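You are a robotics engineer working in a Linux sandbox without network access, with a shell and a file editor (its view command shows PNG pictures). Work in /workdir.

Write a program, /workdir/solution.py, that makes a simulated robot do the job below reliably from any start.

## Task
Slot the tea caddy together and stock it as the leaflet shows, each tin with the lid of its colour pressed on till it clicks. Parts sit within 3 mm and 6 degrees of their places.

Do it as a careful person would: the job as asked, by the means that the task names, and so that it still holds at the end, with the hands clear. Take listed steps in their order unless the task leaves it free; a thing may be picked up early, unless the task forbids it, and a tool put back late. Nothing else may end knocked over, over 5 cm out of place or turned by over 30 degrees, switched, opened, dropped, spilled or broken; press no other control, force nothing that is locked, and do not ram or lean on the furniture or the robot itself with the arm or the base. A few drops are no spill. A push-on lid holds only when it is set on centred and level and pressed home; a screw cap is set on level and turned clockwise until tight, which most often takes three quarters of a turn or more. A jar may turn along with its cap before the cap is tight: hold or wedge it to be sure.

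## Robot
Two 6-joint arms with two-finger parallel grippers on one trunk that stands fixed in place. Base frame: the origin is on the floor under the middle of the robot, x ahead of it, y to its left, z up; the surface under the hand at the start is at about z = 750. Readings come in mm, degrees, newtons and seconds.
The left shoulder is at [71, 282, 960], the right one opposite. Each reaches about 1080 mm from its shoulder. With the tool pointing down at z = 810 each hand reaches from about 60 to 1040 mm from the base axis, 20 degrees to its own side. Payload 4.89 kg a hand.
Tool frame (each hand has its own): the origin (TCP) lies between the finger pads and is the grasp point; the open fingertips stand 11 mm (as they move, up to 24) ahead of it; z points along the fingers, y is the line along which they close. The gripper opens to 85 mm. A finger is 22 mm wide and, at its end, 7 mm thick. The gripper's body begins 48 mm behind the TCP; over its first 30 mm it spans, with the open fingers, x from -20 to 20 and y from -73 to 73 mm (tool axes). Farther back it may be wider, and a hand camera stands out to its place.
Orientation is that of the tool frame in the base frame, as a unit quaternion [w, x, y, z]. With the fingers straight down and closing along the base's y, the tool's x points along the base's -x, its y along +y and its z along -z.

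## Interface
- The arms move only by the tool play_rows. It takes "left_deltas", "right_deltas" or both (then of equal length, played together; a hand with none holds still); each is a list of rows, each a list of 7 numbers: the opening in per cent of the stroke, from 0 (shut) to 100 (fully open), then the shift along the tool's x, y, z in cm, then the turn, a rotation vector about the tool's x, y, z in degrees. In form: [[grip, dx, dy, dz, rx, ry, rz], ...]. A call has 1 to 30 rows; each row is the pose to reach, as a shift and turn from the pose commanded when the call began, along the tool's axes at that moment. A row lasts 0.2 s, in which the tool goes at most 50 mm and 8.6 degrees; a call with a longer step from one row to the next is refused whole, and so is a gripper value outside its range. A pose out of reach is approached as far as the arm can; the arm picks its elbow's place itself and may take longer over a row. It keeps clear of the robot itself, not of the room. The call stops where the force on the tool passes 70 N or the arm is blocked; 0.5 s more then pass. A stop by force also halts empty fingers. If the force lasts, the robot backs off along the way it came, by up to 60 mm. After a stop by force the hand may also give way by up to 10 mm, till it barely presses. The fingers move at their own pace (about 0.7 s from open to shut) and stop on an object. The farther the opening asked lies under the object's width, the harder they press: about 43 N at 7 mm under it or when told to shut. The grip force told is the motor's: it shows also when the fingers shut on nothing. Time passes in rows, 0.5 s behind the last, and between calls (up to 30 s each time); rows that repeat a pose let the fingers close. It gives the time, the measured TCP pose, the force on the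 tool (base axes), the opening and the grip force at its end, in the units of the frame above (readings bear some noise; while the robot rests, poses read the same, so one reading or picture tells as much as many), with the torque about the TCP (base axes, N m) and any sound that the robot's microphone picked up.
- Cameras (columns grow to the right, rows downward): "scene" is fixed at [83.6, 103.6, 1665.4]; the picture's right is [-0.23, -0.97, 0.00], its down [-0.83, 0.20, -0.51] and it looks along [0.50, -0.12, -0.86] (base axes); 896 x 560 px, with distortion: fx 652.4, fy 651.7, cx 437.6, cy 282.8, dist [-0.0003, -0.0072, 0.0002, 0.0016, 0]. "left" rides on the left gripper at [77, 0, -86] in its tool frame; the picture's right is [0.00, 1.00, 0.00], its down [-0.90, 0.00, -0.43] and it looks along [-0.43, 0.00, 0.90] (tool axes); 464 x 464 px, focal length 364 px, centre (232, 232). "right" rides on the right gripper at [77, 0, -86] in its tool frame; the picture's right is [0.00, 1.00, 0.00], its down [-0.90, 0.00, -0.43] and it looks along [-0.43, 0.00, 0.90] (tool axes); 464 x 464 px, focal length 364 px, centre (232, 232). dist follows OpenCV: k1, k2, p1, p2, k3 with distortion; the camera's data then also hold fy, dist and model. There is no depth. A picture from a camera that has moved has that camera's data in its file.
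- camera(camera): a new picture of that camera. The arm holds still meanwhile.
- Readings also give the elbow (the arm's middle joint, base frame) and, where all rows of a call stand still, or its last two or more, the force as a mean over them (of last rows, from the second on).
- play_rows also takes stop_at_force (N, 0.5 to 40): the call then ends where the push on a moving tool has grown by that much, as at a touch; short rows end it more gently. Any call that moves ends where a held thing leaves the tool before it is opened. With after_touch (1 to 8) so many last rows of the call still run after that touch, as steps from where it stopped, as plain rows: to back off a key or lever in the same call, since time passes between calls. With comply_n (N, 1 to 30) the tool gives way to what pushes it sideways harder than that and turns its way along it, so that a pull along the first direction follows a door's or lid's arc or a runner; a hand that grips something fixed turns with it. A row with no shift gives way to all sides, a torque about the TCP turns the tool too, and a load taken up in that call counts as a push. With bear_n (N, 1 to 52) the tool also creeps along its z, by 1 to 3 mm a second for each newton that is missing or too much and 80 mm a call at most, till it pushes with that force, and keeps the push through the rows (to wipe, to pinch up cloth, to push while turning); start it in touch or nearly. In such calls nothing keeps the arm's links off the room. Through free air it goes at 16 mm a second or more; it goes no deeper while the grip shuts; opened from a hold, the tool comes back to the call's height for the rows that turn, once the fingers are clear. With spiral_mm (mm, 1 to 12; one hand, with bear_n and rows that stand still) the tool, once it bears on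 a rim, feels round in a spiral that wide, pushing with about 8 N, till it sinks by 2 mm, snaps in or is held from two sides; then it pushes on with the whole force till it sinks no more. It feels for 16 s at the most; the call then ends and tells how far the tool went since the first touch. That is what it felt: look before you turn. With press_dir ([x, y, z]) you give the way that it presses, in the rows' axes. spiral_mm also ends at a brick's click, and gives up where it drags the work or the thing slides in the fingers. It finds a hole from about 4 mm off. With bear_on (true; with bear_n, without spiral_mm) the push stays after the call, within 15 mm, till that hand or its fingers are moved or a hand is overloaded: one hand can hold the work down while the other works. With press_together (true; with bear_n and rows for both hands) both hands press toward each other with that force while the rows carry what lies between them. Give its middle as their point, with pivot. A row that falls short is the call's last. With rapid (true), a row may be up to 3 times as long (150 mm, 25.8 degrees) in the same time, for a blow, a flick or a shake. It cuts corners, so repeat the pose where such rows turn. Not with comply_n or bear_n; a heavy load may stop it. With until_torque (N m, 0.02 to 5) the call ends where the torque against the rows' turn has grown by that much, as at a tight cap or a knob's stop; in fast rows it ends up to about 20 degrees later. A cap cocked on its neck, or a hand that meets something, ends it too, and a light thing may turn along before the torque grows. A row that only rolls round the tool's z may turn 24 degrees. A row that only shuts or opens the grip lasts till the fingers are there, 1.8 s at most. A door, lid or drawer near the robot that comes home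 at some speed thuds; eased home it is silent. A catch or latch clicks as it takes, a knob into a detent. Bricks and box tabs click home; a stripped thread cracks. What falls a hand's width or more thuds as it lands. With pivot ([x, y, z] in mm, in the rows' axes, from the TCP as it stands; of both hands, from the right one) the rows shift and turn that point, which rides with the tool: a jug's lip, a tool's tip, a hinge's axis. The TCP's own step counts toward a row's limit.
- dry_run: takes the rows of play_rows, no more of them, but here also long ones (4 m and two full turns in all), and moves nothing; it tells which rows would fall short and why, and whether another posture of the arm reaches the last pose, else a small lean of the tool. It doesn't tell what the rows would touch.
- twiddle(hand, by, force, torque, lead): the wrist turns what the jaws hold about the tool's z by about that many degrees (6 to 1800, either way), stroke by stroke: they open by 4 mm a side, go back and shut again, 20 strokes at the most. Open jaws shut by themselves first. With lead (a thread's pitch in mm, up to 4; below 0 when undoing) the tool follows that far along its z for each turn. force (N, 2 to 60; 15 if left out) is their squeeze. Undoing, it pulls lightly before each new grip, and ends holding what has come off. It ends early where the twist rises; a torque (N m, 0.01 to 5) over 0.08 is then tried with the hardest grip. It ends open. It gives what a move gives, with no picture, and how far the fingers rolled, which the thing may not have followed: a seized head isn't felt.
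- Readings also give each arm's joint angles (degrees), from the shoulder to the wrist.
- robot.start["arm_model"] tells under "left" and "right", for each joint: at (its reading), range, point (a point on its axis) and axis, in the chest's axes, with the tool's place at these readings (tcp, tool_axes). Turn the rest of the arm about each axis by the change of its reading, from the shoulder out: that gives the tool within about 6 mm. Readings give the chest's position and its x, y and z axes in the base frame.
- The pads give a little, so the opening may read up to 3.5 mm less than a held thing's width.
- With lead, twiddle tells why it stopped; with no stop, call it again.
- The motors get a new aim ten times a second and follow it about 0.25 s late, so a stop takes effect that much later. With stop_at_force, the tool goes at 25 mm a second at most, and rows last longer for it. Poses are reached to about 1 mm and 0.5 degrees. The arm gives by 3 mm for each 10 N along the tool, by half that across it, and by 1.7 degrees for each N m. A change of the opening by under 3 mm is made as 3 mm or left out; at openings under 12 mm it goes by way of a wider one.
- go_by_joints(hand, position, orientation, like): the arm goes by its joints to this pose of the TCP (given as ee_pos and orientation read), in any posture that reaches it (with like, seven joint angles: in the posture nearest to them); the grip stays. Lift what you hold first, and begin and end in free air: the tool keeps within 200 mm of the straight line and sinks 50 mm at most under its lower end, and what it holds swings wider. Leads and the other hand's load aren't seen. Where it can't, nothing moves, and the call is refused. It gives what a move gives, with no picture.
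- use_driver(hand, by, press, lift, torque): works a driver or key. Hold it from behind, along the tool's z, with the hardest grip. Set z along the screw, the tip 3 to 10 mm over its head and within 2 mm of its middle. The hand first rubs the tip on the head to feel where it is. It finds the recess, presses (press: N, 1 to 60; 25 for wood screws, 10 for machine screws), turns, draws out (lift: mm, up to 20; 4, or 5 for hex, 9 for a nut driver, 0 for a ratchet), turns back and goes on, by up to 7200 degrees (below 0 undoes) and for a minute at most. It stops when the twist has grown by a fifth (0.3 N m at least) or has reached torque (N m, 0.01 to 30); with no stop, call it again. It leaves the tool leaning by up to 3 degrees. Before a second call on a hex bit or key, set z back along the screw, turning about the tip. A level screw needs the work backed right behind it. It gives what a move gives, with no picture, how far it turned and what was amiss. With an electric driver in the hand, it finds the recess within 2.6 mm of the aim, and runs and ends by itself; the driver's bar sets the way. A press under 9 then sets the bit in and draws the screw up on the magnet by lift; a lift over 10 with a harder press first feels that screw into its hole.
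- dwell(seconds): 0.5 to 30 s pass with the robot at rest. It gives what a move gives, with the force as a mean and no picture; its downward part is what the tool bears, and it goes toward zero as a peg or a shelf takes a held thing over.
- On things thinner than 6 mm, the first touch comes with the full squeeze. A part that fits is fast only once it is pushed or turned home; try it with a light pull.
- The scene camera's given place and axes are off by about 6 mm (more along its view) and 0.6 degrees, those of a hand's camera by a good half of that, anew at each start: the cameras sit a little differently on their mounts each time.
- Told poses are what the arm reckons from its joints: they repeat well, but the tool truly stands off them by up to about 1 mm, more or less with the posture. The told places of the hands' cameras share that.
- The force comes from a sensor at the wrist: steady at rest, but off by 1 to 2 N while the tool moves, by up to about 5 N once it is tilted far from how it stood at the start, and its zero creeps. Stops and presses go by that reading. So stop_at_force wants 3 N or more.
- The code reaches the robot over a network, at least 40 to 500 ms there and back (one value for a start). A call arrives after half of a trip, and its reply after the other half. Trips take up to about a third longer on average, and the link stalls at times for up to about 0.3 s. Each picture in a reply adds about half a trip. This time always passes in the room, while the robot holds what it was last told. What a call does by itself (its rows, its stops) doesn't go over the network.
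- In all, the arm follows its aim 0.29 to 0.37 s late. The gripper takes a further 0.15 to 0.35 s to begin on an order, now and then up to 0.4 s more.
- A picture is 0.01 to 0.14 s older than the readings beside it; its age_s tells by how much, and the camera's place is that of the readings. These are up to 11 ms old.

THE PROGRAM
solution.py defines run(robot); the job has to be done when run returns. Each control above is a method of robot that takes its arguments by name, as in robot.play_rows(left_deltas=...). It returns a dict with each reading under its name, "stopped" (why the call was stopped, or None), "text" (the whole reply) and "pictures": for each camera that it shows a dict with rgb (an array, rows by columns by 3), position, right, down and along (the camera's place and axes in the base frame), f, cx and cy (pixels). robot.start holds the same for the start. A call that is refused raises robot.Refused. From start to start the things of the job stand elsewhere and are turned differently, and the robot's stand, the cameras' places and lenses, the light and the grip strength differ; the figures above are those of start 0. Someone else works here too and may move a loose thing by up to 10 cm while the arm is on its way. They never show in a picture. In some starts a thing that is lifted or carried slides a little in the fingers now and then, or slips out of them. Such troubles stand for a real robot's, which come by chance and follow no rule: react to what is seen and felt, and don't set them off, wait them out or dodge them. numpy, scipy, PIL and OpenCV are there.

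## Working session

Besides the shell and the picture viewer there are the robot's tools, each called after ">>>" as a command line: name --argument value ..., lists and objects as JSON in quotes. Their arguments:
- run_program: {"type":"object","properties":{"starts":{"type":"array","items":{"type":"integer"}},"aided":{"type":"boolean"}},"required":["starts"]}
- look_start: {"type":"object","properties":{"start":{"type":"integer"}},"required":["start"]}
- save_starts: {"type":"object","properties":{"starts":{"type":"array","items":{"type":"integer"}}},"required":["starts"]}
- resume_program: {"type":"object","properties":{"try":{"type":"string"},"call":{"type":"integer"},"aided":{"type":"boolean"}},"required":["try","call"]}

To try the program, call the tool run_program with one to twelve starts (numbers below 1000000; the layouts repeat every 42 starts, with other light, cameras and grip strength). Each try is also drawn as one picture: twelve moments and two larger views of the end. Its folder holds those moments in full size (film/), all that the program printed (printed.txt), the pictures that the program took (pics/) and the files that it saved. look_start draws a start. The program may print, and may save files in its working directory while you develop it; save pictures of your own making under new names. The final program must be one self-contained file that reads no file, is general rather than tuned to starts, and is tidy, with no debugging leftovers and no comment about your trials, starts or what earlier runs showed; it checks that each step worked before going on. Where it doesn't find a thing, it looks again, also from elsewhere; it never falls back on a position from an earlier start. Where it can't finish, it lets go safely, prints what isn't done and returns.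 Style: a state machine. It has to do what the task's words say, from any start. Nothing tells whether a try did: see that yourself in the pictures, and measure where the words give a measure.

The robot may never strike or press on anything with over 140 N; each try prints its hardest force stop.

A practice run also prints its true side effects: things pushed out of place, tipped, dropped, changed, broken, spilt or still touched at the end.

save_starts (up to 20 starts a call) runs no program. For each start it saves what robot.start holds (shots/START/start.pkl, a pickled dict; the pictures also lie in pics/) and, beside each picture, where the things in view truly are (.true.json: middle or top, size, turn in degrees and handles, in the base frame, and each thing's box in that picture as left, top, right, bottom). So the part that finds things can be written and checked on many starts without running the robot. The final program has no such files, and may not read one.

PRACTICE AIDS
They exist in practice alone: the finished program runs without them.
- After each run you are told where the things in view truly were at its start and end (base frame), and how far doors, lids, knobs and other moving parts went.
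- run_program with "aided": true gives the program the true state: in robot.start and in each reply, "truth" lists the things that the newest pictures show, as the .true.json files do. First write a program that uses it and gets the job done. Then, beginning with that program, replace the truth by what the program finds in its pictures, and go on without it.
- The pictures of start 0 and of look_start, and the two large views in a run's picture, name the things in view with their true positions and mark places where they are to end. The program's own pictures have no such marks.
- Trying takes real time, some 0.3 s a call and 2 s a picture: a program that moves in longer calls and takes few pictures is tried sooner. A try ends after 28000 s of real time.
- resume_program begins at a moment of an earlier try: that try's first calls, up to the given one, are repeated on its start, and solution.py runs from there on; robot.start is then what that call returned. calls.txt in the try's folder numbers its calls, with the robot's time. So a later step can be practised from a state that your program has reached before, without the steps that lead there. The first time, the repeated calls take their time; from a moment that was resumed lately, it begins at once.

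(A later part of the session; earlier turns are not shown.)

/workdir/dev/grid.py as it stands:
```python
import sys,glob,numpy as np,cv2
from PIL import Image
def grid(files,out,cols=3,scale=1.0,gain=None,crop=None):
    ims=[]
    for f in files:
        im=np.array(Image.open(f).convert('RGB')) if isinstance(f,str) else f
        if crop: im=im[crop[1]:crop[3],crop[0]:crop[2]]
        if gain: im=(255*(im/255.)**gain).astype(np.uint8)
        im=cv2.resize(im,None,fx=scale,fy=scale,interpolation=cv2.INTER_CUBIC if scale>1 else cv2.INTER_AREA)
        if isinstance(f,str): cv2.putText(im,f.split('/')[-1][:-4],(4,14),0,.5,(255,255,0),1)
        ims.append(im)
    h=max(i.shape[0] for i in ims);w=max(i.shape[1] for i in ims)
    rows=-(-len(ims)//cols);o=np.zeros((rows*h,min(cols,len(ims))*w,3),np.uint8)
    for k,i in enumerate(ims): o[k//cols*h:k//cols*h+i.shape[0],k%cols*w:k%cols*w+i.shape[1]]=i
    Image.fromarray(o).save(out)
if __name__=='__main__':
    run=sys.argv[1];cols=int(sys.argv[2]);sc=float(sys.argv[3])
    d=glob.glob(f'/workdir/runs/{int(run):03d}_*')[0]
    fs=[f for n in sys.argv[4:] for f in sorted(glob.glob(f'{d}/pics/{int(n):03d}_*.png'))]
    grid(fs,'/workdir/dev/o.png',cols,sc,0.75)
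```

```bash
cd /workdir; cat src/a_head.py src/b_solid.py src/c_arm.py
```

```text
"""Assembles and stocks the tea caddy. Lengths are in mm, angles in degrees, forces in N."""
import functools
import itertools

import cv2
import numpy as np
from scipy import ndimage
from scipy.spatial.transform import Rotation

X, Y, Z = np.eye(3)
HANDS = ("left", "right")


# ---------------------------------------------------------------- poses

def unit(v):
    v = np.asarray(v, float)
    return v / np.maximum(np.linalg.norm(v, axis=-1, keepdims=True), 1e-12)


def turn(vector):
    return Rotation.from_rotvec(np.asarray(vector, float), degrees=True).as_matrix()


def turn_of(matrix):
    return Rotation.from_matrix(matrix[:3, :3]).as_rotvec(degrees=True)


def pose(position=(0, 0, 0), axes=None):
    T = np.eye(4)
    T[:3, 3] = position
    if axes is not None:
        T[:3, :3] = axes
    return T


def flat(position, yaw=0.0):
    return pose(position, turn(Z * yaw))


def inv(T):
    return pose(-T[:3, :3].T @ T[:3, 3], T[:3, :3].T)


def apply(T, points):
    return np.asarray(points, float) @ T[:3, :3].T + T[:3, 3]


def shifted(T, by):
    return pose(T[:3, 3] + by, T[:3, :3])


def nudged(T, step):
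    """T shifted and turned along its own axes by the six numbers of step."""
    return T @ pose(step[:3], turn(step[3:6]))


def between(A, B, share):
    return pose(A[:3, 3] + share * (B[:3, 3] - A[:3, 3]), A[:3, :3] @ turn(share * turn_of(inv(A) @ B)))


def apart(A, B):
    """The distance and the angle between two poses."""
    return np.linalg.norm(A[:3, 3] - B[:3, 3]), np.linalg.norm(turn_of(inv(A) @ B))


def heading(v):
    return np.degrees(np.arctan2(v[1], v[0]))


def wrap(angle, period=360.0):
    return (angle + period / 2) % period - period / 2


def angle_between(a, b):
    return np.degrees(np.arccos(np.clip(unit(a) @ unit(b), -1, 1)))


def hand_down(yaw, lean=0.0):
    """Tool axes with the fingers down and the camera facing yaw; lean tips the fingers that way."""
    return turn(Z * yaw) @ turn(Y * (180 - lean))


# ---------------------------------------------------------------- solids

class Solid:
    """A box, or a cylinder about its own z, given by its pose and half sizes."""

    def __init__(self, T, half, cylinder=False):
        self.T, self.half, self.cylinder = T, np.asarray(half, float), cylinder

    def moved(self, T):
        return Solid(T @ self.T, self.half, self.cylinder)

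    def local(self, points):
        return (points - self.T[:3, 3]) @ self.T[:3, :3]

    def distance(self, points):
        q = np.abs(self.local(points))
        if self.cylinder:
            d = np.stack([np.hypot(q[..., 0], q[..., 1]) - self.half[0], q[..., 2] - self.half[2]], -1)
        else:
            d = q - self.half
        return np.linalg.norm(np.maximum(d, 0), axis=-1) + np.minimum(d.max(-1), 0)

    def hides(self, eye, points, grow=0.0):
        """For each point: whether the solid, grown by so much, lies between it and the eye."""
        start, half = self.local(eye), np.maximum(self.half + grow, 0.01)
        way = self.local(points) - start
        way = np.where(np.abs(way) < 1e-9, 1e-9, way)
        one, other = (-half - start) / way, (half - start) / way
        enter, leave = np.minimum(one, other).max(-1), np.maximum(one, other).min(-1)
        if self.cylinder:
            a, b = (way[..., :2] ** 2).sum(-1), way[..., :2] @ start[:2]
            root = np.sqrt(np.maximum(b * b - a * (start[:2] @ start[:2] - half[0] ** 2), 0))
            enter, leave = np.maximum(enter, (-b - root) / a), np.minimum(leave, (-b + root) / a)
        return (enter < leave) & (enter < 1) & (leave > 0)

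    def skin(self, spacing):
        """Points on the surface, at most about spacing apart."""
        steps = [np.linspace(-h, h, max(2, int(np.ceil(2 * h / spacing)) + 1)) for h in self.half]
        grid = np.stack(np.meshgrid(*steps), -1).reshape(-1, 3)
        grid = grid[(np.abs(grid) > self.half - 1e-6).any(1)]
        if self.cylinder:
            grid[:, :2] *= (np.abs(grid[:, :2]).max(1) / np.maximum(np.hypot(*grid[:, :2].T), 1e-9))[:, None]
        return apply(self.T, grid)

    def corners(self):
        return self.skin(self.half[0] / 3 if self.cylinder else np.inf)


def box(low, high):
    low, high = np.array(low, float), np.array(high, float)
    return Solid(pose((low + high) / 2), np.abs(high - low) / 2)


def drum(radius, low, high):
    return Solid(pose((0, 0, (low + high) / 2)), (radius, radius, (high - low) / 2), cylinder=True)


def nearest(points, solids, limit=60.0):
    """The distance of each point from the nearest solid, cut off at limit."""
    found = np.full(points.shape[:-1], limit)
    cloud = points.reshape(-1, 3)
    low, high = cloud.min(0), cloud.max(0)
    for solid in solids:
        extent = np.abs(solid.T[:3, :3]) @ solid.half + limit
        if (solid.T[:3, 3] + extent > low).all() and (solid.T[:3, 3] - extent < high).all():
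            found = np.minimum(found, solid.distance(points))
    return found


# ---------------------------------------------------------------- the gripper

STROKE = 85.0
FINGER_HALF_WIDTH = 11.0
CAMERA_TILT = 25.5
CAMERA_MOUNT = pose((77.0, 0.0, -85.55), turn(-Y * CAMERA_TILT) @ turn(Z * 90))


def fingertip(opening):
    """How far the fingertips stand ahead of the TCP."""
    return np.sqrt(57.15 ** 2 - (opening / 2 - 5) ** 2) - 32.5


def finger_solids(opening):
    """Pads, pad carriers and links of both fingers, in the tool frame."""
    def link(a, b, half_width, half_thickness):
        middle, way = (np.array(a) + b) / 2, np.array(b) - a
        return Solid(pose((0, *middle), turn(X * heading(way))),
                     (half_width, np.linalg.norm(way) / 2 + 3, half_thickness))

    y, tip = opening / 2, fingertip(opening)
    pivot, knuckle = (y + 8.2, tip - 43), (y + 26, tip - 47)
    driver = (np.interp(opening, (0, 52, 85), (57, 62, 63)), np.interp(opening, (0, 52, 85), (-61, -74, -85)))
    one = [box((-FINGER_HALF_WIDTH, y, tip - 37.5), (FINGER_HALF_WIDTH, y + 7, tip)),
           box((-8, y + 7, tip - 40), (8, y + 13, tip - 5)),
           link(pivot, knuckle, 13.5, 6.5), link(knuckle, driver, 13.5, 6.5), link(pivot, (13.2, -75), 19.5, 6.5)]
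    return one + [solid.moved(flat((0, 0, 0), 180)) for solid in one]


PALM_SOLIDS = [box((-20, -25, -64), (20, 25, -48)), box((-20, -43, -97), (20, 43, -64)), drum(38, -160, -97),
               box((-56, -16, -120), (-28, 16, -80)), box((62, -17, -115), (98, 17, -80))]


@functools.lru_cache(maxsize=None)
def hand_points(opening):
    return np.vstack([s.skin(7.5) for s in finger_solids(opening)[::5]] +
                     [s.skin(11) for s in finger_solids(opening)] + [s.skin(16) for s in PALM_SOLIDS])


# ---------------------------------------------------------------- the arms

class Trouble(Exception):
    """A step did not work out; the state machine decides how to go on."""


class Slipped(Trouble):
    """What the hand held is no longer in it."""


UPPER_ARM, FOREARM, WRIST_SIDE, WRIST_AHEAD, WRIST_TO_TCP = 425.0, 392.2, 134.0, 100.0, 242.0
REACH = (150.0, 803.0)
ROLL_LIMIT = 168.0
ARM_MARGIN = 12.0
ROW_SHIFT, ROW_TURN, CALL_ROWS = 40.0, 7.5, 30


class Arm:
    """One arm: its kinematics, the room that it takes up, and its moves."""

    def __init__(self, robot, hand, readings):
        self.robot, self.hand, self.readings = robot, hand, readings
        self.side = 1 if hand == "left" else -1
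        self.shoulder = np.add(readings["chest position"], robot.start["arm_model"][hand]["point"][0])
        self.offsets = []
        self.note_offset(robot.start["pictures"][hand])
        self.aim = self.tool
        self.grip = min(self.opening, STROKE)
        self.load = None
        self.mount = np.zeros(6)
        self.calibrated = False

    @property
    def reading(self):
        w, x, y, z = self.readings[self.hand + "_orientation"]
        return pose(self.readings[self.hand + "_ee_pos"], Rotation.from_quat([x, y, z, w]).as_matrix())

    @property
    def tool(self):
        """The measured pose, in the frame in which this hand's camera is placed."""
        return shifted(self.reading, np.median(self.offsets, 0))

    def note_offset(self, picture):
        self.offsets.append(picture["position"] - apply(self.reading, CAMERA_MOUNT[:3, 3]))

    @property
    def opening(self):
        return self.readings[self.hand + "_opening"]

    @property
    def force(self):
        return np.array(self.readings[self.hand + "_force"])

    def posture(self, poses):
        """For tool poses: which can be reached, the swing and roll angles, and balls that fill the links."""
        poses = np.asarray(poses).reshape(-1, 4, 4)
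        x, z = poses[:, :3, 0], poses[:, :3, 2]
        wrist = poses[:, :3, 3] - WRIST_TO_TCP * z - self.shoulder
        radius = np.hypot(wrist[:, 0], wrist[:, 1])
        swing = np.arctan2(wrist[:, 1], wrist[:, 0]) + self.side * np.arcsin(np.minimum(WRIST_SIDE / radius, 1))
        out = np.stack([np.cos(swing), np.sin(swing), 0 * swing], -1)
        left = np.cross(Z, out)
        ahead = unit(np.cross(z, left))
        roll = np.degrees(np.arctan2((x * np.cross(z, ahead)).sum(1), -(x * ahead).sum(1)))
        outward = self.side * left
        second = wrist - WRIST_AHEAD * ahead
        first = second + WRIST_SIDE * outward
        span = np.linalg.norm(first, axis=1)
        along = np.clip((UPPER_ARM ** 2 - FOREARM ** 2 + span ** 2) / (2 * span), -UPPER_ARM, UPPER_ARM)
        elbow = unit(first) * along[:, None] + np.cross(unit(first), left) * np.sqrt(UPPER_ARM ** 2 - along ** 2)[:, None]
        reachable = ((span > REACH[0]) & (span < REACH[1]) & (np.abs(roll) < ROLL_LIMIT) & (radius > WRIST_SIDE + 45)
                     & (np.abs((z * left).sum(1)) < 0.9) & (np.abs(swing) < np.radians(160)))
        balls = [(elbow * s - 138 * outward, 68 if s in (0, 1) else 52) for s in np.linspace(0, 1, 7)]
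        balls += [(0 * elbow, 70), (elbow, 66)] + [(elbow + (first - elbow) * s, 44) for s in np.linspace(0.15, 0.85, 6)]
        balls += [(first + 25 * outward, 52), (first - 50 * outward, 44), (second - 25 * ahead, 50), (second, 50),
                  (wrist - 25 * z, 50), (wrist, 50), (wrist + 60 * z, 44)]
        centres = np.stack([centre for centre, _ in balls], 1) + self.shoulder
        return reachable, np.degrees(swing), roll, centres, np.array([r for _, r in balls], float)

    def solids(self):
        """The room that this arm takes up now, as the other arm has to mind it."""
        _, _, _, centres, radii = self.posture(self.aim)
        balls = [drum(r, -r, r).moved(pose(c)) for c, r in zip(centres[0], radii)]
        return balls + [box((-60, -80, -160), (100, 80, 30)).moved(self.aim)]

    def arm_clearance(self, poses, solids):
        """For each pose, the room to spare round the links; far below zero where it is out of reach."""
        poses = np.asarray(poses).reshape(-1, 4, 4)
        reachable, _, _, centres, radii = self.posture(poses)
        spare = (nearest(centres[:, 1:], solids, 130.0) - radii[1:]).min(1)
        marks = np.array([[0, 0, 0], [0, 45, -60], [0, -45, -60], [70, 0, -97], [-25, 0, -100], [0, 0, -150]], float)
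        hand = marks @ poses[:, :3, :3].transpose(0, 2, 1) + poses[:, None, :3, 3]
        hand = np.concatenate([hand, centres[:, -3:]], 1)
        gaps = np.linalg.norm(hand[:, :, None] - centres[:, None, :8], axis=-1) - radii[:8] - 40
        return np.where(reachable, np.minimum(spare, gaps.min((1, 2))) - ARM_MARGIN, -1000.0)

    @staticmethod
    def hand_clearance(poses, points, solids):
        """For each pose, the least distance of these points of the tool frame from the solids."""
        poses = np.asarray(poses).reshape(-1, 4, 4)
        parts = [poses[i:i + 12] for i in range(0, len(poses), 12)]
        return np.concatenate([nearest(points @ p[:, :3, :3].transpose(0, 2, 1) + p[:, None, :3, 3], solids, 30.0).min(1)
                               for p in parts])

    def leg(self, A, B, step=ROW_SHIFT):
        """Poses from A to B, a row apart. The hand swings round the way that the wrist's range allows."""
        _, swing, roll, _, _ = self.posture([A, B])
        _, _, z, w = Rotation.from_matrix(B[:3, :3] @ A[:3, :3].T).as_quat()
        expected = swing[1] - swing[0] + roll[1] - roll[0]
        yaw = expected + wrap(2 * np.degrees(np.arctan2(z, w)) - expected)
        rest = turn_of(A[:3, :3].T @ turn(-Z * yaw) @ B[:3, :3])
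        way = B[:3, 3] - A[:3, 3]
        count = int(np.ceil(max(np.linalg.norm(way) / step, np.hypot(yaw, np.linalg.norm(rest)) / ROW_TURN, 1)))
        return [pose(A[:3, 3] + s * way, turn(Z * yaw * s) @ A[:3, :3] @ turn(rest * s))
                for s in np.linspace(0, 1, count + 1)[1:]]

    def swept(self):
        """Points of the hand and of what it holds, in the tool frame."""
        points = hand_points(round(self.opening))
        if self.load is not None:
            points = np.vstack([points, apply(self.load.in_hand, self.load.shape.skin)])
        return points

    def route(self, goal, solids, start=None, points=None):
        """Poses to pass on a free way to goal, or None."""
        start = self.aim if start is None else start
        points = self.swept() if points is None else points
        ends = np.array([start, goal])
        need_hand = np.minimum(self.hand_clearance(ends, points, solids) - 0.5, 18.0)
        need_arm = min(self.arm_clearance(ends, solids).min() - 1, 0.0)
        if self.arm_clearance(goal, solids)[0] < -ARM_MARGIN / 2:
            return None

        def free(A, B):
            path = np.array([A] + self.leg(A, B, 12.0))
            if np.abs(np.diff(self.posture(path)[2])).max() > 90:
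                return False
            if A is start and need_arm < -100:
                path = path[np.argmax(self.posture(path)[0]):]
            if self.arm_clearance(path, solids).min() < max(need_arm, -100):
                return False
            away = np.linalg.norm(path[:, None, :3, 3] - ends[:, :3, 3], axis=-1)
            need = np.minimum((need_hand + 0.15 * np.maximum(away - 70, 0)).min(1), 18.0)
            return (self.hand_clearance(path, points, solids) >= need).all()

        def exits(T, height):
            rise = max(height - T[2, 3], 0.0)
            inward = unit((self.shoulder - T[:3, 3]) * (1, 1, 0))
            for way in (Z, Z + 0.35 * inward, T[:3, 2] / min(T[2, 2], -0.5), Z + inward, Z - 0.5 * inward):
                yield shifted(T, rise * way)

        if free(start, goal):
            return [goal]
        for height in (900.0, 960.0, 1030.0, 1110.0):
            up = next((T for T in exits(start, height) if free(start, T)), None)
            over = next((T for T in exits(goal, height) if free(T, goal)), None)
            if up is None or over is None:
                continue
            if free(up, over):
                return [up, over, goal]
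            for bearing, radius in itertools.product((30, 55, 5), (520, 380)):
                middle = self.shoulder + turn(-Z * self.side * bearing) @ (radius * X)
                middle[2] = height + 40
                first, second = pose(middle, up[:3, :3]), pose(middle, over[:3, :3])
                if free(up, first) and free(first, second) and free(second, over):
                    return [up, first, second, over, goal]
        return None

    def play(self, poses, grip=None, **options):
        """One call of rows through these poses. Returns why it stopped, or None."""
        self.grip = self.grip if grip is None else min(grip, STROKE)
        steps = [inv(self.aim) @ T for T in poses]
        rows = [[100 * self.grip / STROKE, *map(float, D[:3, 3] / 10), *map(float, turn_of(D))] for D in steps]
        reply = self.robot.play_rows(**{self.hand + "_deltas": rows}, **options)
        self.readings.update(reply)
        stopped, tool = reply["stopped"], self.tool
        if stopped and "row's line" in stopped:
            line = [between(A, B, s) for A, B in zip([self.aim] + poses, poses) for s in np.linspace(0, 1, 21)]
            self.aim = min(line, key=lambda T: sum(apart(T, tool)))
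        else:
            self.aim = tool if stopped else poses[-1]
        return stopped

    def settle(self):
        """In free air the arm stands where it was sent; if it does not, go on from where it is."""
        gap, angle = apart(self.aim, self.tool)
        if gap > 1.6 or angle > 0.8:
            self.play([self.aim] * 2)
            gap, angle = apart(self.aim, self.tool)
            if gap > 1.6 or angle > 0.8:
                self.aim = self.tool

    def move(self, *goals, grip=None, step=ROW_SHIFT):
        """Goes through the poses in free air, easing into each."""
        for _ in range(2):
            path = []
            for A, B in zip((self.aim,) + goals, goals):
                if max(apart(A, B)) > 0.05 or B is goals[-1]:
                    leg = self.leg(A, B, step)
                    path += leg[:-1] + [between(([A] + leg)[-2], B, 0.7), B]
            while path:
                count = min(len(path), CALL_ROWS)
                while np.abs(np.cumsum([apart(A, B)[1] for A, B in zip([self.aim] + path, path[:count])]))[-1] > 170:
                    count -= 1
                stopped = self.play(path[:count], grip)
                path = path[count:]
                self.check_load()
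                if stopped:
                    raise Trouble(f"the {self.hand} arm {stopped}")
            self.settle()
            if apart(self.aim, goals[-1])[0] < 0.01:
                return
            goals = goals[-1:]
        if apart(self.tool, goals[-1])[0] > 3:
            raise Trouble(f"the {self.hand} arm fell short of its goal")

    def check_load(self):
        if self.load is not None and self.opening < self.load.width - min(6.0, 0.6 * self.load.width):
            raise Slipped(f"the {self.load.name} slipped out of the fingers")

        self.play([self.aim], opening)

    def feel(self, goal, force, step=2.0):
        """Goes straight to goal until the push has grown by force. Returns whether it touched."""
        while max(apart(self.aim, goal)) > 0.02:
            if self.play(self.leg(self.aim, goal, step)[:CALL_ROWS], stop_at_force=force):
                self.check_load()
                return True
        self.check_load()
        return False

    def picture(self):
        picture = self.robot.camera(camera=self.hand)["pictures"][self.hand]
        self.note_offset(picture)
        view = View(picture, self)
        if apart(self.aim, view.tool)[0] < 1.6:
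            self.aim = between(self.aim, view.tool, 0.3)
        return view
```

```bash
cd /workdir; cat src/d_view.py src/e_parts.py src/f_find.py; cat dev/L.py
```

```text
# ---------------------------------------------------------------- pictures

HUES = {"red": (2, 8, 0.45), "yellow": (48, 7, 0.6), "green": (136, 25, 0.35), "blue": (219, 10, 0.5),
        "brown": (23, 8, 0.38), "wood": (35, 9, 0.33), "board": (27, 10, 0.33)}


def ramp(value, zero, one):
    return np.clip((value - zero) / (one - zero), 0, 1)


def lookup(image, uv):
    """The image's values at pixel places of any array shape."""
    cloud = uv.reshape(-1, 2).astype(np.float32)
    rows = -(-len(cloud) // 1024)
    cloud = np.resize(cloud, (max(rows, 1), 1024, 2))
    found = cv2.remap(image, cloud, None, cv2.INTER_LINEAR, borderMode=cv2.BORDER_CONSTANT, borderValue=0)
    return found.reshape(-1, *image.shape[2:])[:uv[..., 0].size].reshape(uv.shape[:-1] + image.shape[2:])


class View:
    """A picture with its camera; that of a hand follows the calibration of that hand's mount."""

    def __init__(self, picture, arm=None):
        self.rgb = np.asarray(picture["rgb"])[..., :3]
        axes = np.stack([picture["right"], picture["down"], picture["along"]], 1)
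        self.told = pose(picture["position"], Rotation.from_matrix(axes).as_matrix())
        self.focal = np.array([picture["f"], picture.get("fy", picture["f"])])
        self.centre = np.array([picture["cx"], picture["cy"]]) - 0.5
        self.dist = picture.get("dist")
        self.arm, self.maps = arm, {}
        self.tool, self.opening = (self.told @ inv(CAMERA_MOUNT), arm.opening) if arm else (None, None)

    @property
    def camera(self):
        return nudged(self.told, self.arm.mount) if self.arm else self.told

    @property
    def eye(self):
        return self.camera[:3, 3]

    def project(self, points, camera=None):
        q = apply(inv(self.camera if camera is None else camera), points)
        depth = np.maximum(q[..., 2], 1.0)
        x, y = np.clip(q[..., 0] / depth, -3, 3), np.clip(q[..., 1] / depth, -3, 3)
        if self.dist is not None:
            k1, k2, p1, p2, k3 = self.dist
            r2 = np.minimum(x * x + y * y, 1.5)
            gain = 1 + r2 * (k1 + r2 * (k2 + r2 * k3))
            x, y = x * gain + 2 * p1 * x * y + p2 * (r2 + 2 * x * x), y * gain + p1 * (r2 + 2 * y * y) + 2 * p2 * x * y
        return np.stack([x, y], -1) * self.focal + self.centre

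    def cover(self, solids, grow=0):
        """The pixels that the solids take up, grown by so many pixels."""
        mask = np.zeros(self.rgb.shape[:2], np.uint8)
        back = inv(self.camera)
        for solid in solids:
            corners = solid.corners()
            if (apply(back, corners)[:, 2] < 5).any():
                corners = solid.skin(solid.half.max() / 8)
                corners = corners[apply(back, corners)[:, 2] > 5]
            if len(corners) > 2:
                cv2.fillConvexPoly(mask, cv2.convexHull(self.project(corners).round().astype(np.int32)), 1)
        return cv2.dilate(mask, np.ones((2 * grow + 1, 2 * grow + 1), np.uint8)) > 0

    def clear(self):
        """1 where a pixel shows the room, 0 at the border and behind the hand's own fingers."""
        mask = np.zeros(self.rgb.shape[:2], np.float32)
        mask[3:-3, 3:-3] = 1
        if self.arm:
            fingers = [s.moved(self.tool) for s in finger_solids(self.opening) + PALM_SOLIDS[:2]]
            mask[self.cover(fingers, 3 if self.arm.calibrated else 14)] = 0
        return mask

    def smooth(self):
        return cv2.GaussianBlur(self.rgb.astype(np.float32), (0, 0), 0.7)

    def gradients(self, blur):
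        """Per pixel the sums over the colours of gx*gx, gx*gy and gy*gy, in units of the picture's grain."""
        if blur not in self.maps:
            image = cv2.GaussianBlur(self.rgb.astype(np.float32), (0, 0), blur) * blur / 8.8
            gx, gy = cv2.Sobel(image, -1, 1, 0), cv2.Sobel(image, -1, 0, 1)
            tensor = np.stack([(gx * gx).sum(2), (gx * gy).sum(2), (gy * gy).sum(2)], -1)
            self.maps[blur] = tensor / max(np.percentile(tensor[::3, ::3, 0] + tensor[::3, ::3, 2], 40), 0.3)
        return self.maps[blur]

    def edginess(self, uv, normal, blur=1.1):
        """From 0 to 1: how clearly an edge with this normal passes through each pixel place."""
        xx, xy, yy = np.moveaxis(lookup(self.gradients(blur), uv), -1, 0)
        across = xx * normal[..., 0] ** 2 + 2 * xy * normal[..., 0] * normal[..., 1] + yy * normal[..., 1] ** 2
        strength = np.maximum(np.sqrt(np.maximum(across, 0)) - np.sqrt(np.maximum(xx + yy - across, 0)) - 0.7, 0)
        return strength / (strength + 4.0)

    def hsv(self):
        """Hue, saturation and value, with the camera's colour cast taken out."""
        image = cv2.GaussianBlur(self.rgb.astype(np.float32), (0, 0), 0.9) + 2
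        pixels = image[::4, ::4].reshape(-1, 3)
        tint = pixels / pixels.mean(1, keepdims=True)
        grey = tint[(np.ptp(tint, axis=1) < 0.3) & (pixels.mean(1) > 20)]
        cast = np.median(grey, 0) / (0.975, 0.995, 1.03) if len(grey) > 300 else np.ones(3)
        return cv2.cvtColor((image / np.clip(cast, 0.92, 1.08) / 255).astype(np.float32), cv2.COLOR_RGB2HSV)

    def likeness(self, colour):
        """From 0 to 1 for each pixel: how much it is of that colour."""
        if colour not in self.maps:
            hue, saturation, value = np.moveaxis(self.hsv, -1, 0)
            if colour == "white":
                level = np.percentile(value[self.clear > 0], 25)
                found = ramp(saturation, 0.24, 0.14) * ramp(value, min(1.5 * level, 0.24), min(3.6 * level, 0.6))
            else:
                middle, spread, strength = HUES[colour]
                found = (ramp(np.abs(wrap(hue - middle)), 1.6 * spread, spread) * ramp(saturation, 0.55 * strength, strength)
                         * ramp(value * saturation, 0.02, 0.04))
            self.maps[colour] = found.astype(np.float32)
        return self.maps[colour]

    def snap(self, uv, normal, reach):
        """The offset along the normal to the best edge within reach, and whether there is one."""
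        steps = np.arange(-reach - 0.75, reach + 0.76, 0.25)
        along = np.stack([normal[:, 1], -normal[:, 0]], -1)
        line = uv[:, None] + normal[:, None] * steps[:, None]
        profile = sum(lookup(self.smooth, line + k * along[:, None]) for k in (-1.2, 0, 1.2)) / 3
        slope = np.linalg.norm(profile[:, 4:] - profile[:, :-4], axis=2)
        places = steps[3:-3]
        before, peak, after = slope[:, :-2], slope[:, 1:-1], slope[:, 2:]
        merit = np.where((peak >= before) & (peak >= after), peak / (1 + (places / reach) ** 2), 0)
        rows, best = np.arange(len(uv)), merit.argmax(1)
        before, peak, after = before[rows, best], peak[rows, best], after[rows, best]
        offset = places[best] + 0.125 * np.clip((after - before) / (2 * peak - before - after + 1e-6), -1, 1)
        weight = self.edginess(uv + normal * offset[:, None], normal) * (merit[rows, best] > 0)
        return offset, weight


# ---------------------------------------------------------------- fitting shapes to pictures

class Shape:
    """The solids of a thing and the edges that it shows: straight lines, rims (radius, z) and round sides."""

    def __init__(self, solids, lines=(), rims=(), sides=(), spacing=4.0, detail=None):
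        self.solids, self.lines, self.sides, self.spacing = solids, lines, sides, spacing
        self.detail = solids if detail is None else detail
        points, ways = [], []
        for a, b in lines:
            a, way = np.array(a, float), np.subtract(b, a)
            count = max(3, int(np.linalg.norm(way) / spacing))
            points.append(a + way * (np.arange(count)[:, None] + 1) / (count + 1))
            ways.append(np.tile(unit(way), (count, 1)))
        for radius, z in rims:
            angles = np.linspace(0, 2 * np.pi, int(2 * np.pi * radius / spacing), endpoint=False)
            ring = np.stack([np.cos(angles), np.sin(angles), 0 * angles], -1)
            points.append(radius * ring + z * Z)
            ways.append(np.cross(Z, ring))
        self.points, self.ways = np.vstack(points), np.vstack(ways)

    def skin(self):
        return np.vstack([solid.skin(7.0) for solid in self.solids])

    def at(self, T):
        return [solid.moved(T) for solid in self.solids]

    def edges(self, T, view, hiders=()):
        """Points and directions, in the shape's frame, of the edges that this view can show."""
        eye = apply(inv(T), view.eye)
        points, ways = [self.points], [self.ways]
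        for (radius, low, high), sign in itertools.product(self.sides, (1, -1)):
            if np.hypot(*eye[:2]) > radius + 5:
                angle = np.arctan2(eye[1], eye[0]) + sign * np.arccos(radius / np.hypot(*eye[:2]))
                heights = np.linspace(low, high, max(2, int((high - low) / self.spacing)) + 2)[1:-1, None]
                points.append(radius * np.array([np.cos(angle), np.sin(angle), 0]) + heights * Z)
                ways.append(np.tile(Z, (len(heights), 1)))
        points, ways = np.vstack(points), np.vstack(ways)
        placed = apply(T, points)
        uv = view.project(placed)
        seen = (lookup(view.clear, uv) > 0.99) & (np.linalg.norm(view.project(placed + ways @ T[:3, :3].T) - uv, axis=1) > 0.15)
        for solid in self.detail:
            seen &= ~solid.hides(eye, points, -0.25)
        points, ways, placed = points[seen], ways[seen], placed[seen]
        seen = np.ones(len(points), bool)
        for solid in hiders:
            seen &= ~solid.hides(view.eye, placed + 2 * unit(view.eye - placed), 0.7)
        return points[seen], ways[seen]


def project_edges(view, poses, points, ways):
    """Pixel places and normals of edge points, for one pose or a stack of them."""
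    axes = np.swapaxes(poses[..., :3, :3], -1, -2)
    placed = points @ axes + poses[..., None, :3, 3]
    uv = view.project(placed)
    along = unit(view.project(placed + ways @ axes) - uv)
    return uv, np.stack([-along[..., 1], along[..., 0]], -1)


def edge_scores(shape, poses, views, hiders=(), tolerance=0.0, most=160):
    """For each of some nearby poses, from 0 to 1: how well edges within the tolerance bear the shape out."""
    poses = np.asarray(poses)
    total, count = np.zeros(len(poses)), 0
    middle = poses[np.linalg.norm(poses[:, :3, 3] - poses[:, :3, 3].mean(0), axis=1).argmin()]
    for view in views:
        points, ways = shape.edges(middle, view, hiders)
        every = len(points) // most + 1
        if len(points):
            pixels = tolerance * view.focal[0] / np.linalg.norm(apply(middle, points.mean(0)) - view.eye)
            blur = 1.1 if pixels < 2.5 else 2.0 if pixels < 5 else 3.5
            for i in range(0, len(poses), 2000):
                uv, normal = project_edges(view, poses[i:i + 2000], points[::every], ways[::every])
                total[i:i + 2000] += every * view.edginess(uv, normal, blur).sum(1)
            count += len(points)
    return total / max(count, 20)


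def pose_grid(T, **spans):
    """Poses round T; each of x, y, z, rx, ry, rz that is given as (half range, step) is varied."""
    names = ("x", "y", "z", "rx", "ry", "rz")
    values = [np.arange(-round(spans[n][0] / spans[n][1]), round(spans[n][0] / spans[n][1]) + 1) * spans[n][1]
              if n in spans else [0.0] for n in names]
    steps = np.stack(np.meshgrid(*values), -1).reshape(-1, 6)
    grid = np.tile(np.eye(4), (len(steps), 1, 1))
    grid[:, :3, :3], grid[:, :3, 3] = turn(steps[:, 3:]), steps[:, :3]
    return T @ grid


def sweep(shape, T, views, hiders=(), **spans):
    """The pose of a grid round T at which the edges fit best."""
    grid = pose_grid(T, **spans)
    tolerance = max(step for name, (_, step) in spans.items() if len(name) == 1)
    return grid[edge_scores(shape, grid, views, hiders, tolerance).argmax()]


def refine(shape, T, views, slack, hiders=(), reaches=(3.0, 2.0, 1.5), arm=None, prior=None):
    """Fits the pose to the edges; slack is how far it may stray from the prior along and about its own axes.

    With arm, that hand's camera mount is fitted along. Returns the pose and the share of edge points borne out."""
    prior = T if prior is None else prior
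    slack = np.r_[np.maximum(slack, 1e-3), [4.0] * 3 + [0.5] * 3 if arm else []]
    step = np.r_[(inv(prior) @ T)[:3, 3], turn_of(inv(prior) @ T), arm.mount if arm else []]
    support = 0.0
    for reach in reaches:
        T, matches, count = nudged(prior, step), [], 0
        for view in views:
            points, ways = shape.edges(T, view, hiders)
            count += len(points)
            if len(points):
                uv, normal = project_edges(view, T, points, ways)
                offset, weight = view.snap(uv, normal, reach)
                matches.append((view, points, uv + normal * offset[:, None], normal, weight))
        if count < 8:
            return T, 0.0

        def misses(step):
            T = nudged(prior, step)
            return np.concatenate([((view.project(apply(T, points), nudged(view.told, step[6:]) if arm else None) - found)
                                    * normal).sum(1) for view, points, found, normal, _ in matches])

        weights = np.concatenate([match[4] for match in matches])
        miss = misses(step)
        slopes = np.stack([(misses(step + 0.01 * e) - miss) / 0.01 for e in np.eye(len(step))], 1)
        change = np.zeros(len(step))
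        for k in range(6):
            w = weights / (1 + ((miss + slopes @ change) / (reach / min(1 + k, 3.5))) ** 2)
            change = -np.linalg.solve((slopes.T * w) @ slopes + np.diag(slack ** -2.0), (slopes.T * w) @ miss + step / slack ** 2)
        step = step + change
        support = ((np.abs(miss + slopes @ change) < 0.9) & (weights > 0.15)).sum() / max(count, 20)
        if arm:
            arm.mount = step[6:]
    return nudged(prior, step), support


# ---------------------------------------------------------------- the parts
# Each shape's origin is the middle of its underside. The caddy's x runs from left to right, its y to the back.

TABLE_Z = 750.0
TABLE_WIDTH = 695.0
BASE_TOP, GROOVE_FLOOR, PITCH = 20.0, 10.0, 68.0
WALL_TOP = BASE_TOP + 44.0
NOTCH_DEPTH = 22.0
TRAY_TOP = 6.0
RACK_FLOOR, RACK_PITCH = 8.0, 34.0
TIN_HEIGHT, POT_HEIGHT, LID_HEIGHT, CLIP_HEIGHT = 74.0, 70.0, 14.0, 21.0
TEA_COLOURS, POT_COLOURS = ("green", "red", "yellow"), ("white", "brown", "blue")


def outline(x0, y0, x1, y1, z):
    corners = [(x0, y0, z), (x1, y0, z), (x1, y1, z), (x0, y1, z)]
    return list(zip(corners, corners[1:] + corners[:1]))


def box_lines(x0, y0, z0, x1, y1, z1):
    return (outline(x0, y0, x1, y1, z0) + outline(x0, y0, x1, y1, z1)
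            + [((x, y, z0), (x, y, z1)) for x in (x0, x1) for y in (y0, y1)])


def wall_shape(length, height, notches, from_top):
    """A 5 mm board along x with notches in its upper or lower edge."""
    cut, back = (height, 0.0) if from_top else (0.0, height)
    floor = height - NOTCH_DEPTH if from_top else NOTCH_DEPTH
    lead = cut + 1.5 * np.sign(floor - cut)
    ends = [-length / 2] + [x + side * 2.8 for x in notches for side in (-1, 1)] + [length / 2]
    detail, lines = [box((ends[0], -2.5, back), (ends[-1], 2.5, floor))], []
    for x0, x1 in zip(ends[::2], ends[1::2]):
        detail.append(box((x0, -2.5, back), (x1, 2.5, lead)))
        detail.append(box((x0 + 1.5 * (x0 > ends[0]), -2.5, back), (x1 - 1.5 * (x1 < ends[-1]), 2.5, cut)))
        lines += [((x0 + 1, y, cut), (x1 - 1, y, cut)) for y in (-2.5, 2.5)]
    for y in (-2.5, 2.5):
        lines += [((ends[0], y, back), (ends[-1], y, back))] + [((x, y, 0), (x, y, height)) for x in (ends[0], ends[-1])]
        lines += [((x, y, floor), (x, y, lead)) for x in ends[1:-1]] + [((x - 2.2, y, floor), (x + 2.2, y, floor)) for x in notches]
    lines += [((x, -2.2, z), (x, 2.2, z)) for x in (ends[0], ends[-1]) for z in (0, height)]
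    lines += [((x, -2.2, z), (x, 2.2, z)) for x in ends[1:-1] for z in (floor, lead)]
    return Shape([box((ends[0], -2.5, 0), (ends[-1], 2.5, height))], lines, detail=detail)


def joined(parts, spacing):
    """One shape made of (shape, pose) pairs."""
    return Shape([solid for shape, T in parts for solid in shape.at(T)],
                 [apply(T, line) for shape, T in parts for line in shape.lines
                  if np.linalg.norm(np.subtract(*line)) > 30], spacing=spacing)


GROOVES = PITCH * np.array([-1.5, -0.5, 0.5, 1.5])
BASE = Shape([box((-123, -90, 0), (123, 90, BASE_TOP))], outline(-123, -90, 123, 90, BASE_TOP))
GROOVED_BASE = Shape(BASE.solids, BASE.lines + [((x + s, -78, BASE_TOP), (x + s, 78, BASE_TOP)) for x in GROOVES for s in (-3, 3)])
SHORT_WALL = wall_shape(160, 54, (-PITCH, 0, PITCH), True)
LONG_WALL = wall_shape(228, 44, GROOVES, False)
TALL_WALL = wall_shape(228, 105, GROOVES, False)
TIN = Shape([drum(26, 0, 64), drum(24, 60, TIN_HEIGHT)], rims=[(26, 0), (22.9, TIN_HEIGHT)], sides=[(26, 2, 60)], spacing=3,
            detail=[drum(26, 0, 62), drum(22.9, 60, TIN_HEIGHT)])
POT = Shape([drum(25, 0, POT_HEIGHT), drum(22, 60, 88)], rims=[(25, 0), (25, POT_HEIGHT), (23, POT_HEIGHT)],
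            sides=[(25, 2, 68)], spacing=3, detail=[drum(25, 0, POT_HEIGHT), drum(20.5, 60, 86)])
LID = Shape([drum(27.3, 0, LID_HEIGHT)], rims=[(27.3, 0), (27.2, LID_HEIGHT - 0.2)], sides=[(27.3, 1, 13)], spacing=3)
CLIP = Shape([box((-20, -5.5, 0), (20, 5.5, CLIP_HEIGHT))], box_lines(-20, -5.5, 0, 20, 5.5, CLIP_HEIGHT), spacing=2)

TABLE = Shape([box((0, 0, -40), (TABLE_WIDTH, 1200, 0))],
              [((0, 0, 0), (TABLE_WIDTH, 0, 0))] + [((x, 0, 0), (x, 700, 0)) for x in (0, TABLE_WIDTH)], spacing=10)
ROOM_WALL = box((TABLE_WIDTH, -2000, -750), (TABLE_WIDTH + 400, 2500, 1500))
TRAY = Shape([box((-130, -145, 0), (130, 145, TRAY_TOP))] + [box((x - 20, -124, 0), (x + 20, -119.4, 26.5)) for x in (-80, 4, 88)],
             outline(-130, -145, 130, 145, TRAY_TOP), spacing=8)
RACK = Shape([box((-126, -60, 0), (126, 60, 22))], outline(-126, -60, 126, 60, 22), spacing=8)
RACK_WALLS = [TALL_WALL, LONG_WALL, LONG_WALL] + [SHORT_WALL] * 4
SHEET = pose((0, 0, 8.5), turn(X * 59.7))
LEAFLET = Shape([box((-210, 0, -4), (210, 299, 0)).moved(SHEET), box((-210, 0, 0), (210, 170, 4)),
                 box((-210, 100, 0), (210, 170, 170))],
                [apply(SHEET, line) for line in outline(-210, 0, 210, 299, 0)], spacing=8)
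LEAFLET.detail = []
PLAN_MIDDLE, PLAN_PITCH, PLAN_TINS, PLAN_POTS, PLAN_CLIPS = 100.6, 25.6, 58.0, 32.5, 19.3
ROBOT_BODY = [box((-110, -520, 0), (150, 520, 800)), drum(45, 800, 1500).moved(pose((-40, 0, 0))),
              drum(70, 790, 900).moved(pose((60, 420, 0))), drum(70, 790, 900).moved(pose((60, -420, 0)))]

# Where the fixtures are looked for first, in the frame of the table's front left corner.
BASE_ON_TABLE, TRAY_ON_TABLE = flat((178, 135, 0)), flat((483, 179.5, 0))
RACK_ON_TABLE, LEAFLET_ON_TABLE = flat((199, 390, 0)), flat((290, 560, 0))


def rack_slot(index):
    return flat(((index - 3) * RACK_PITCH, 0, RACK_FLOOR), 90)


FULL_RACK = joined([(shape, rack_slot(i)) for i, shape in enumerate(RACK_WALLS)], 8)
TABLE_WITH_TRAY = joined([(TABLE, np.eye(4)), (TRAY, TRAY_ON_TABLE)], 10)
ON_TABLE = (8, 8, 1.0, 0, 0, 3)


# ---------------------------------------------------------------- finding the fixtures

def plan_view(view, image, frame, size, step):
    """An image of this view, redrawn on the xy plane of frame, from its origin on."""
    x, y = np.meshgrid(np.arange(0, size[0], step), np.arange(0, size[1], step))
    return lookup(image, view.project(apply(frame, np.stack([x, y, 0 * x], -1))))


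def base_candidates(view, count=4):
    """Poses at which this view shows a patch of the base's colour, size and stripes."""
    step, corner = 4.0, np.array([0.0, -800.0, TABLE_Z + BASE_TOP])
    board = plan_view(view, view.likeness("board") * view.clear, pose(corner), (1100, 1600), step)
    value = plan_view(view, np.log(view.hsv[..., 2]), pose(corner), (1100, 1600), step)
    stripes = np.clip(3 * (ndimage.grey_closing(value, 5) - value), 0, 1) * ndimage.minimum_filter(ndimage.grey_closing(board, 5), 5)
    x, y = np.meshgrid(*[np.arange(-44, 45) * step] * 2)
    yaws, scores = np.arange(0, 180, 4.0), []
    for yaw in yaws:
        u, v, _ = np.moveaxis(np.abs(np.stack([x, y, 0 * x], -1) @ turn(Z * yaw)), -1, 0)
        inside, near = (u < 123) & (v < 90), (u < 145) & (v < 112)
        groove = (np.abs(u % PITCH - PITCH / 2) < 5) & (u < 110) & (v < 78)
        patch = inside / inside.sum() - 0.7 * (near & ~inside) / (near & ~inside).sum()
        lines = groove / groove.sum() - inside / inside.sum()
        scores.append(cv2.filter2D(board, -1, patch.astype(np.float32), borderType=cv2.BORDER_CONSTANT)
                      + cv2.filter2D(stripes, -1, lines.astype(np.float32), borderType=cv2.BORDER_CONSTANT))
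    scores, found = np.array(scores), []
    for _ in range(count):
        k, row, column = np.unravel_index(scores.argmax(), scores.shape)
        if scores[k, row, column] < 0.3:
            break
        found.append(flat(corner + (column * step, row * step, -BASE_TOP), yaws[k]))
        scores[:, max(row - 12, 0):row + 13, max(column - 12, 0):column + 13] = 0
    return found


def locate_base(views):
    """The base's pose, to a half turn, as the one view shows it that shows it best; None if none does."""
    best, found = 0.3, None
    for view in views:
        for T in base_candidates(view):
            T = sweep(GROOVED_BASE, T, [view], x=(12, 3), y=(15, 3), rz=(6, 1.5))
            T, support = refine(GROOVED_BASE, T, [view], ON_TABLE)
            support *= min(1.0, len(GROOVED_BASE.edges(T, view)[0]) / len(GROOVED_BASE.points) + 0.2)
            if support > best:
                best, found = support, T
    return found


def locate_table(base, view):
    """The table's frame and the base turned to match it, from one view; None if the view does not bear it out."""
    best, found = 0.3, None
    for B in (base, base @ flat((0, 0, 0), 180)):
        grid = B @ pose_grid(np.eye(4), x=(70, 5), y=(70, 5), rz=(12, 1)) @ inv(BASE_ON_TABLE)
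        T = grid[edge_scores(TABLE_WITH_TRAY, grid, [view], BASE.at(B), 6.0).argmax()]
        T, support = refine(TABLE_WITH_TRAY, T, [view], (15, 15, 8, 0, 0, 2), BASE.at(B), (5, 3, 2))
        if support > best:
            best, found = support, (flat((*T[:2, 3], TABLE_Z), heading(T[:3, 0])), B)
    return found

import glob,pickle,json,sys,types,time
src=''.join(open(f).read() for f in sorted(glob.glob('/workdir/src/[a-z]_*.py')))
open('/tmp/allsrc.py','w').write(src)
exec(compile(src,'/tmp/allsrc.py','exec'))
from grid import grid
from PIL import Image
np.set_printoptions(suppress=True,precision=2,linewidth=170)
U=np.array([.7071,-.7071,0]);V=np.array([.7071,.7071,0])
def rundir(n): return glob.glob(f'/workdir/runs/{int(n):03d}_*')[0]
def fake(hand='left'): return types.SimpleNamespace(mount=np.zeros(6),calibrated=False,tool=None,opening=85,hand=hand)
def gam(im,g=.65): return (255*(im/255.)**g).astype(np.uint8)
def overlay(view,items,zoom=1,size=None,centre=None,hiders=(),col=(0,255,255)):
    im=cv2.resize(gam(view.rgb),None,fx=zoom,fy=zoom,interpolation=cv2.INTER_CUBIC)
    for shape,T in items:
        p,w=shape.edges(T,view,hiders)
        for u in view.project(apply(T,p)):
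            x,y=((u+.5)*zoom-.5).round().astype(int)
            im[max(y,0):y+1+(zoom>1.9),max(x,0):x+1+(zoom>1.9)]=col
    if size:
        c=(view.project(items[0][1][:3,3] if centre is None else centre)*zoom).astype(int)
        im=cv2.getRectSubPix(im,(size,size),(float(c[0]),float(c[1])))
    return im
def ruled(view,o,ex,ey,w,h,s,step=5):
    a,b=np.meshgrid((np.arange(w)-w/2)*s,(np.arange(h)-h/2)*s)
    uv=view.project(np.asarray(o,float)+a[...,None]*ex+b[...,None]*ey).astype(np.float32)
    im=gam(cv2.remap(view.rgb,uv,None,cv2.INTER_CUBIC))
    for k in range(-600,601,step):
        x=int(round(w/2+k/s));y=int(round(h/2+k/s))
        cv2.line(im,(x,h-8),(x,h),(255,255,0),1);cv2.putText(im,str(k),(x-8,h-12),0,.3,(255,255,0))
        cv2.line(im,(0,y),(8,y),(255,255,0),1);cv2.putText(im,str(k),(10,y+3),0,.3,(255,255,0))
        for j in range(-600,601,step): cv2.circle(im,(x,int(round(h/2+j/s))),0,(0,255,255),1)
    return im
def shot(s):
    d=pickle.load(open(f'/workdir/shots/{s}/start.pkl','rb'))
    t=json.load(open(f'/workdir/shots/{s}/pics/000_scene.true.json'))['things']
    vs={'scene':View(d['pictures']['scene'])}
    for h in HANDS:
        a=fake(h);w,x,y,z=d[h+'_orientation'];a.tool=pose(d[h+'_ee_pos'],Rotation.from_quat([x,y,z,w]).as_matrix());vs[h]=View(d['pictures'][h],a)
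    return d,t,vs
```

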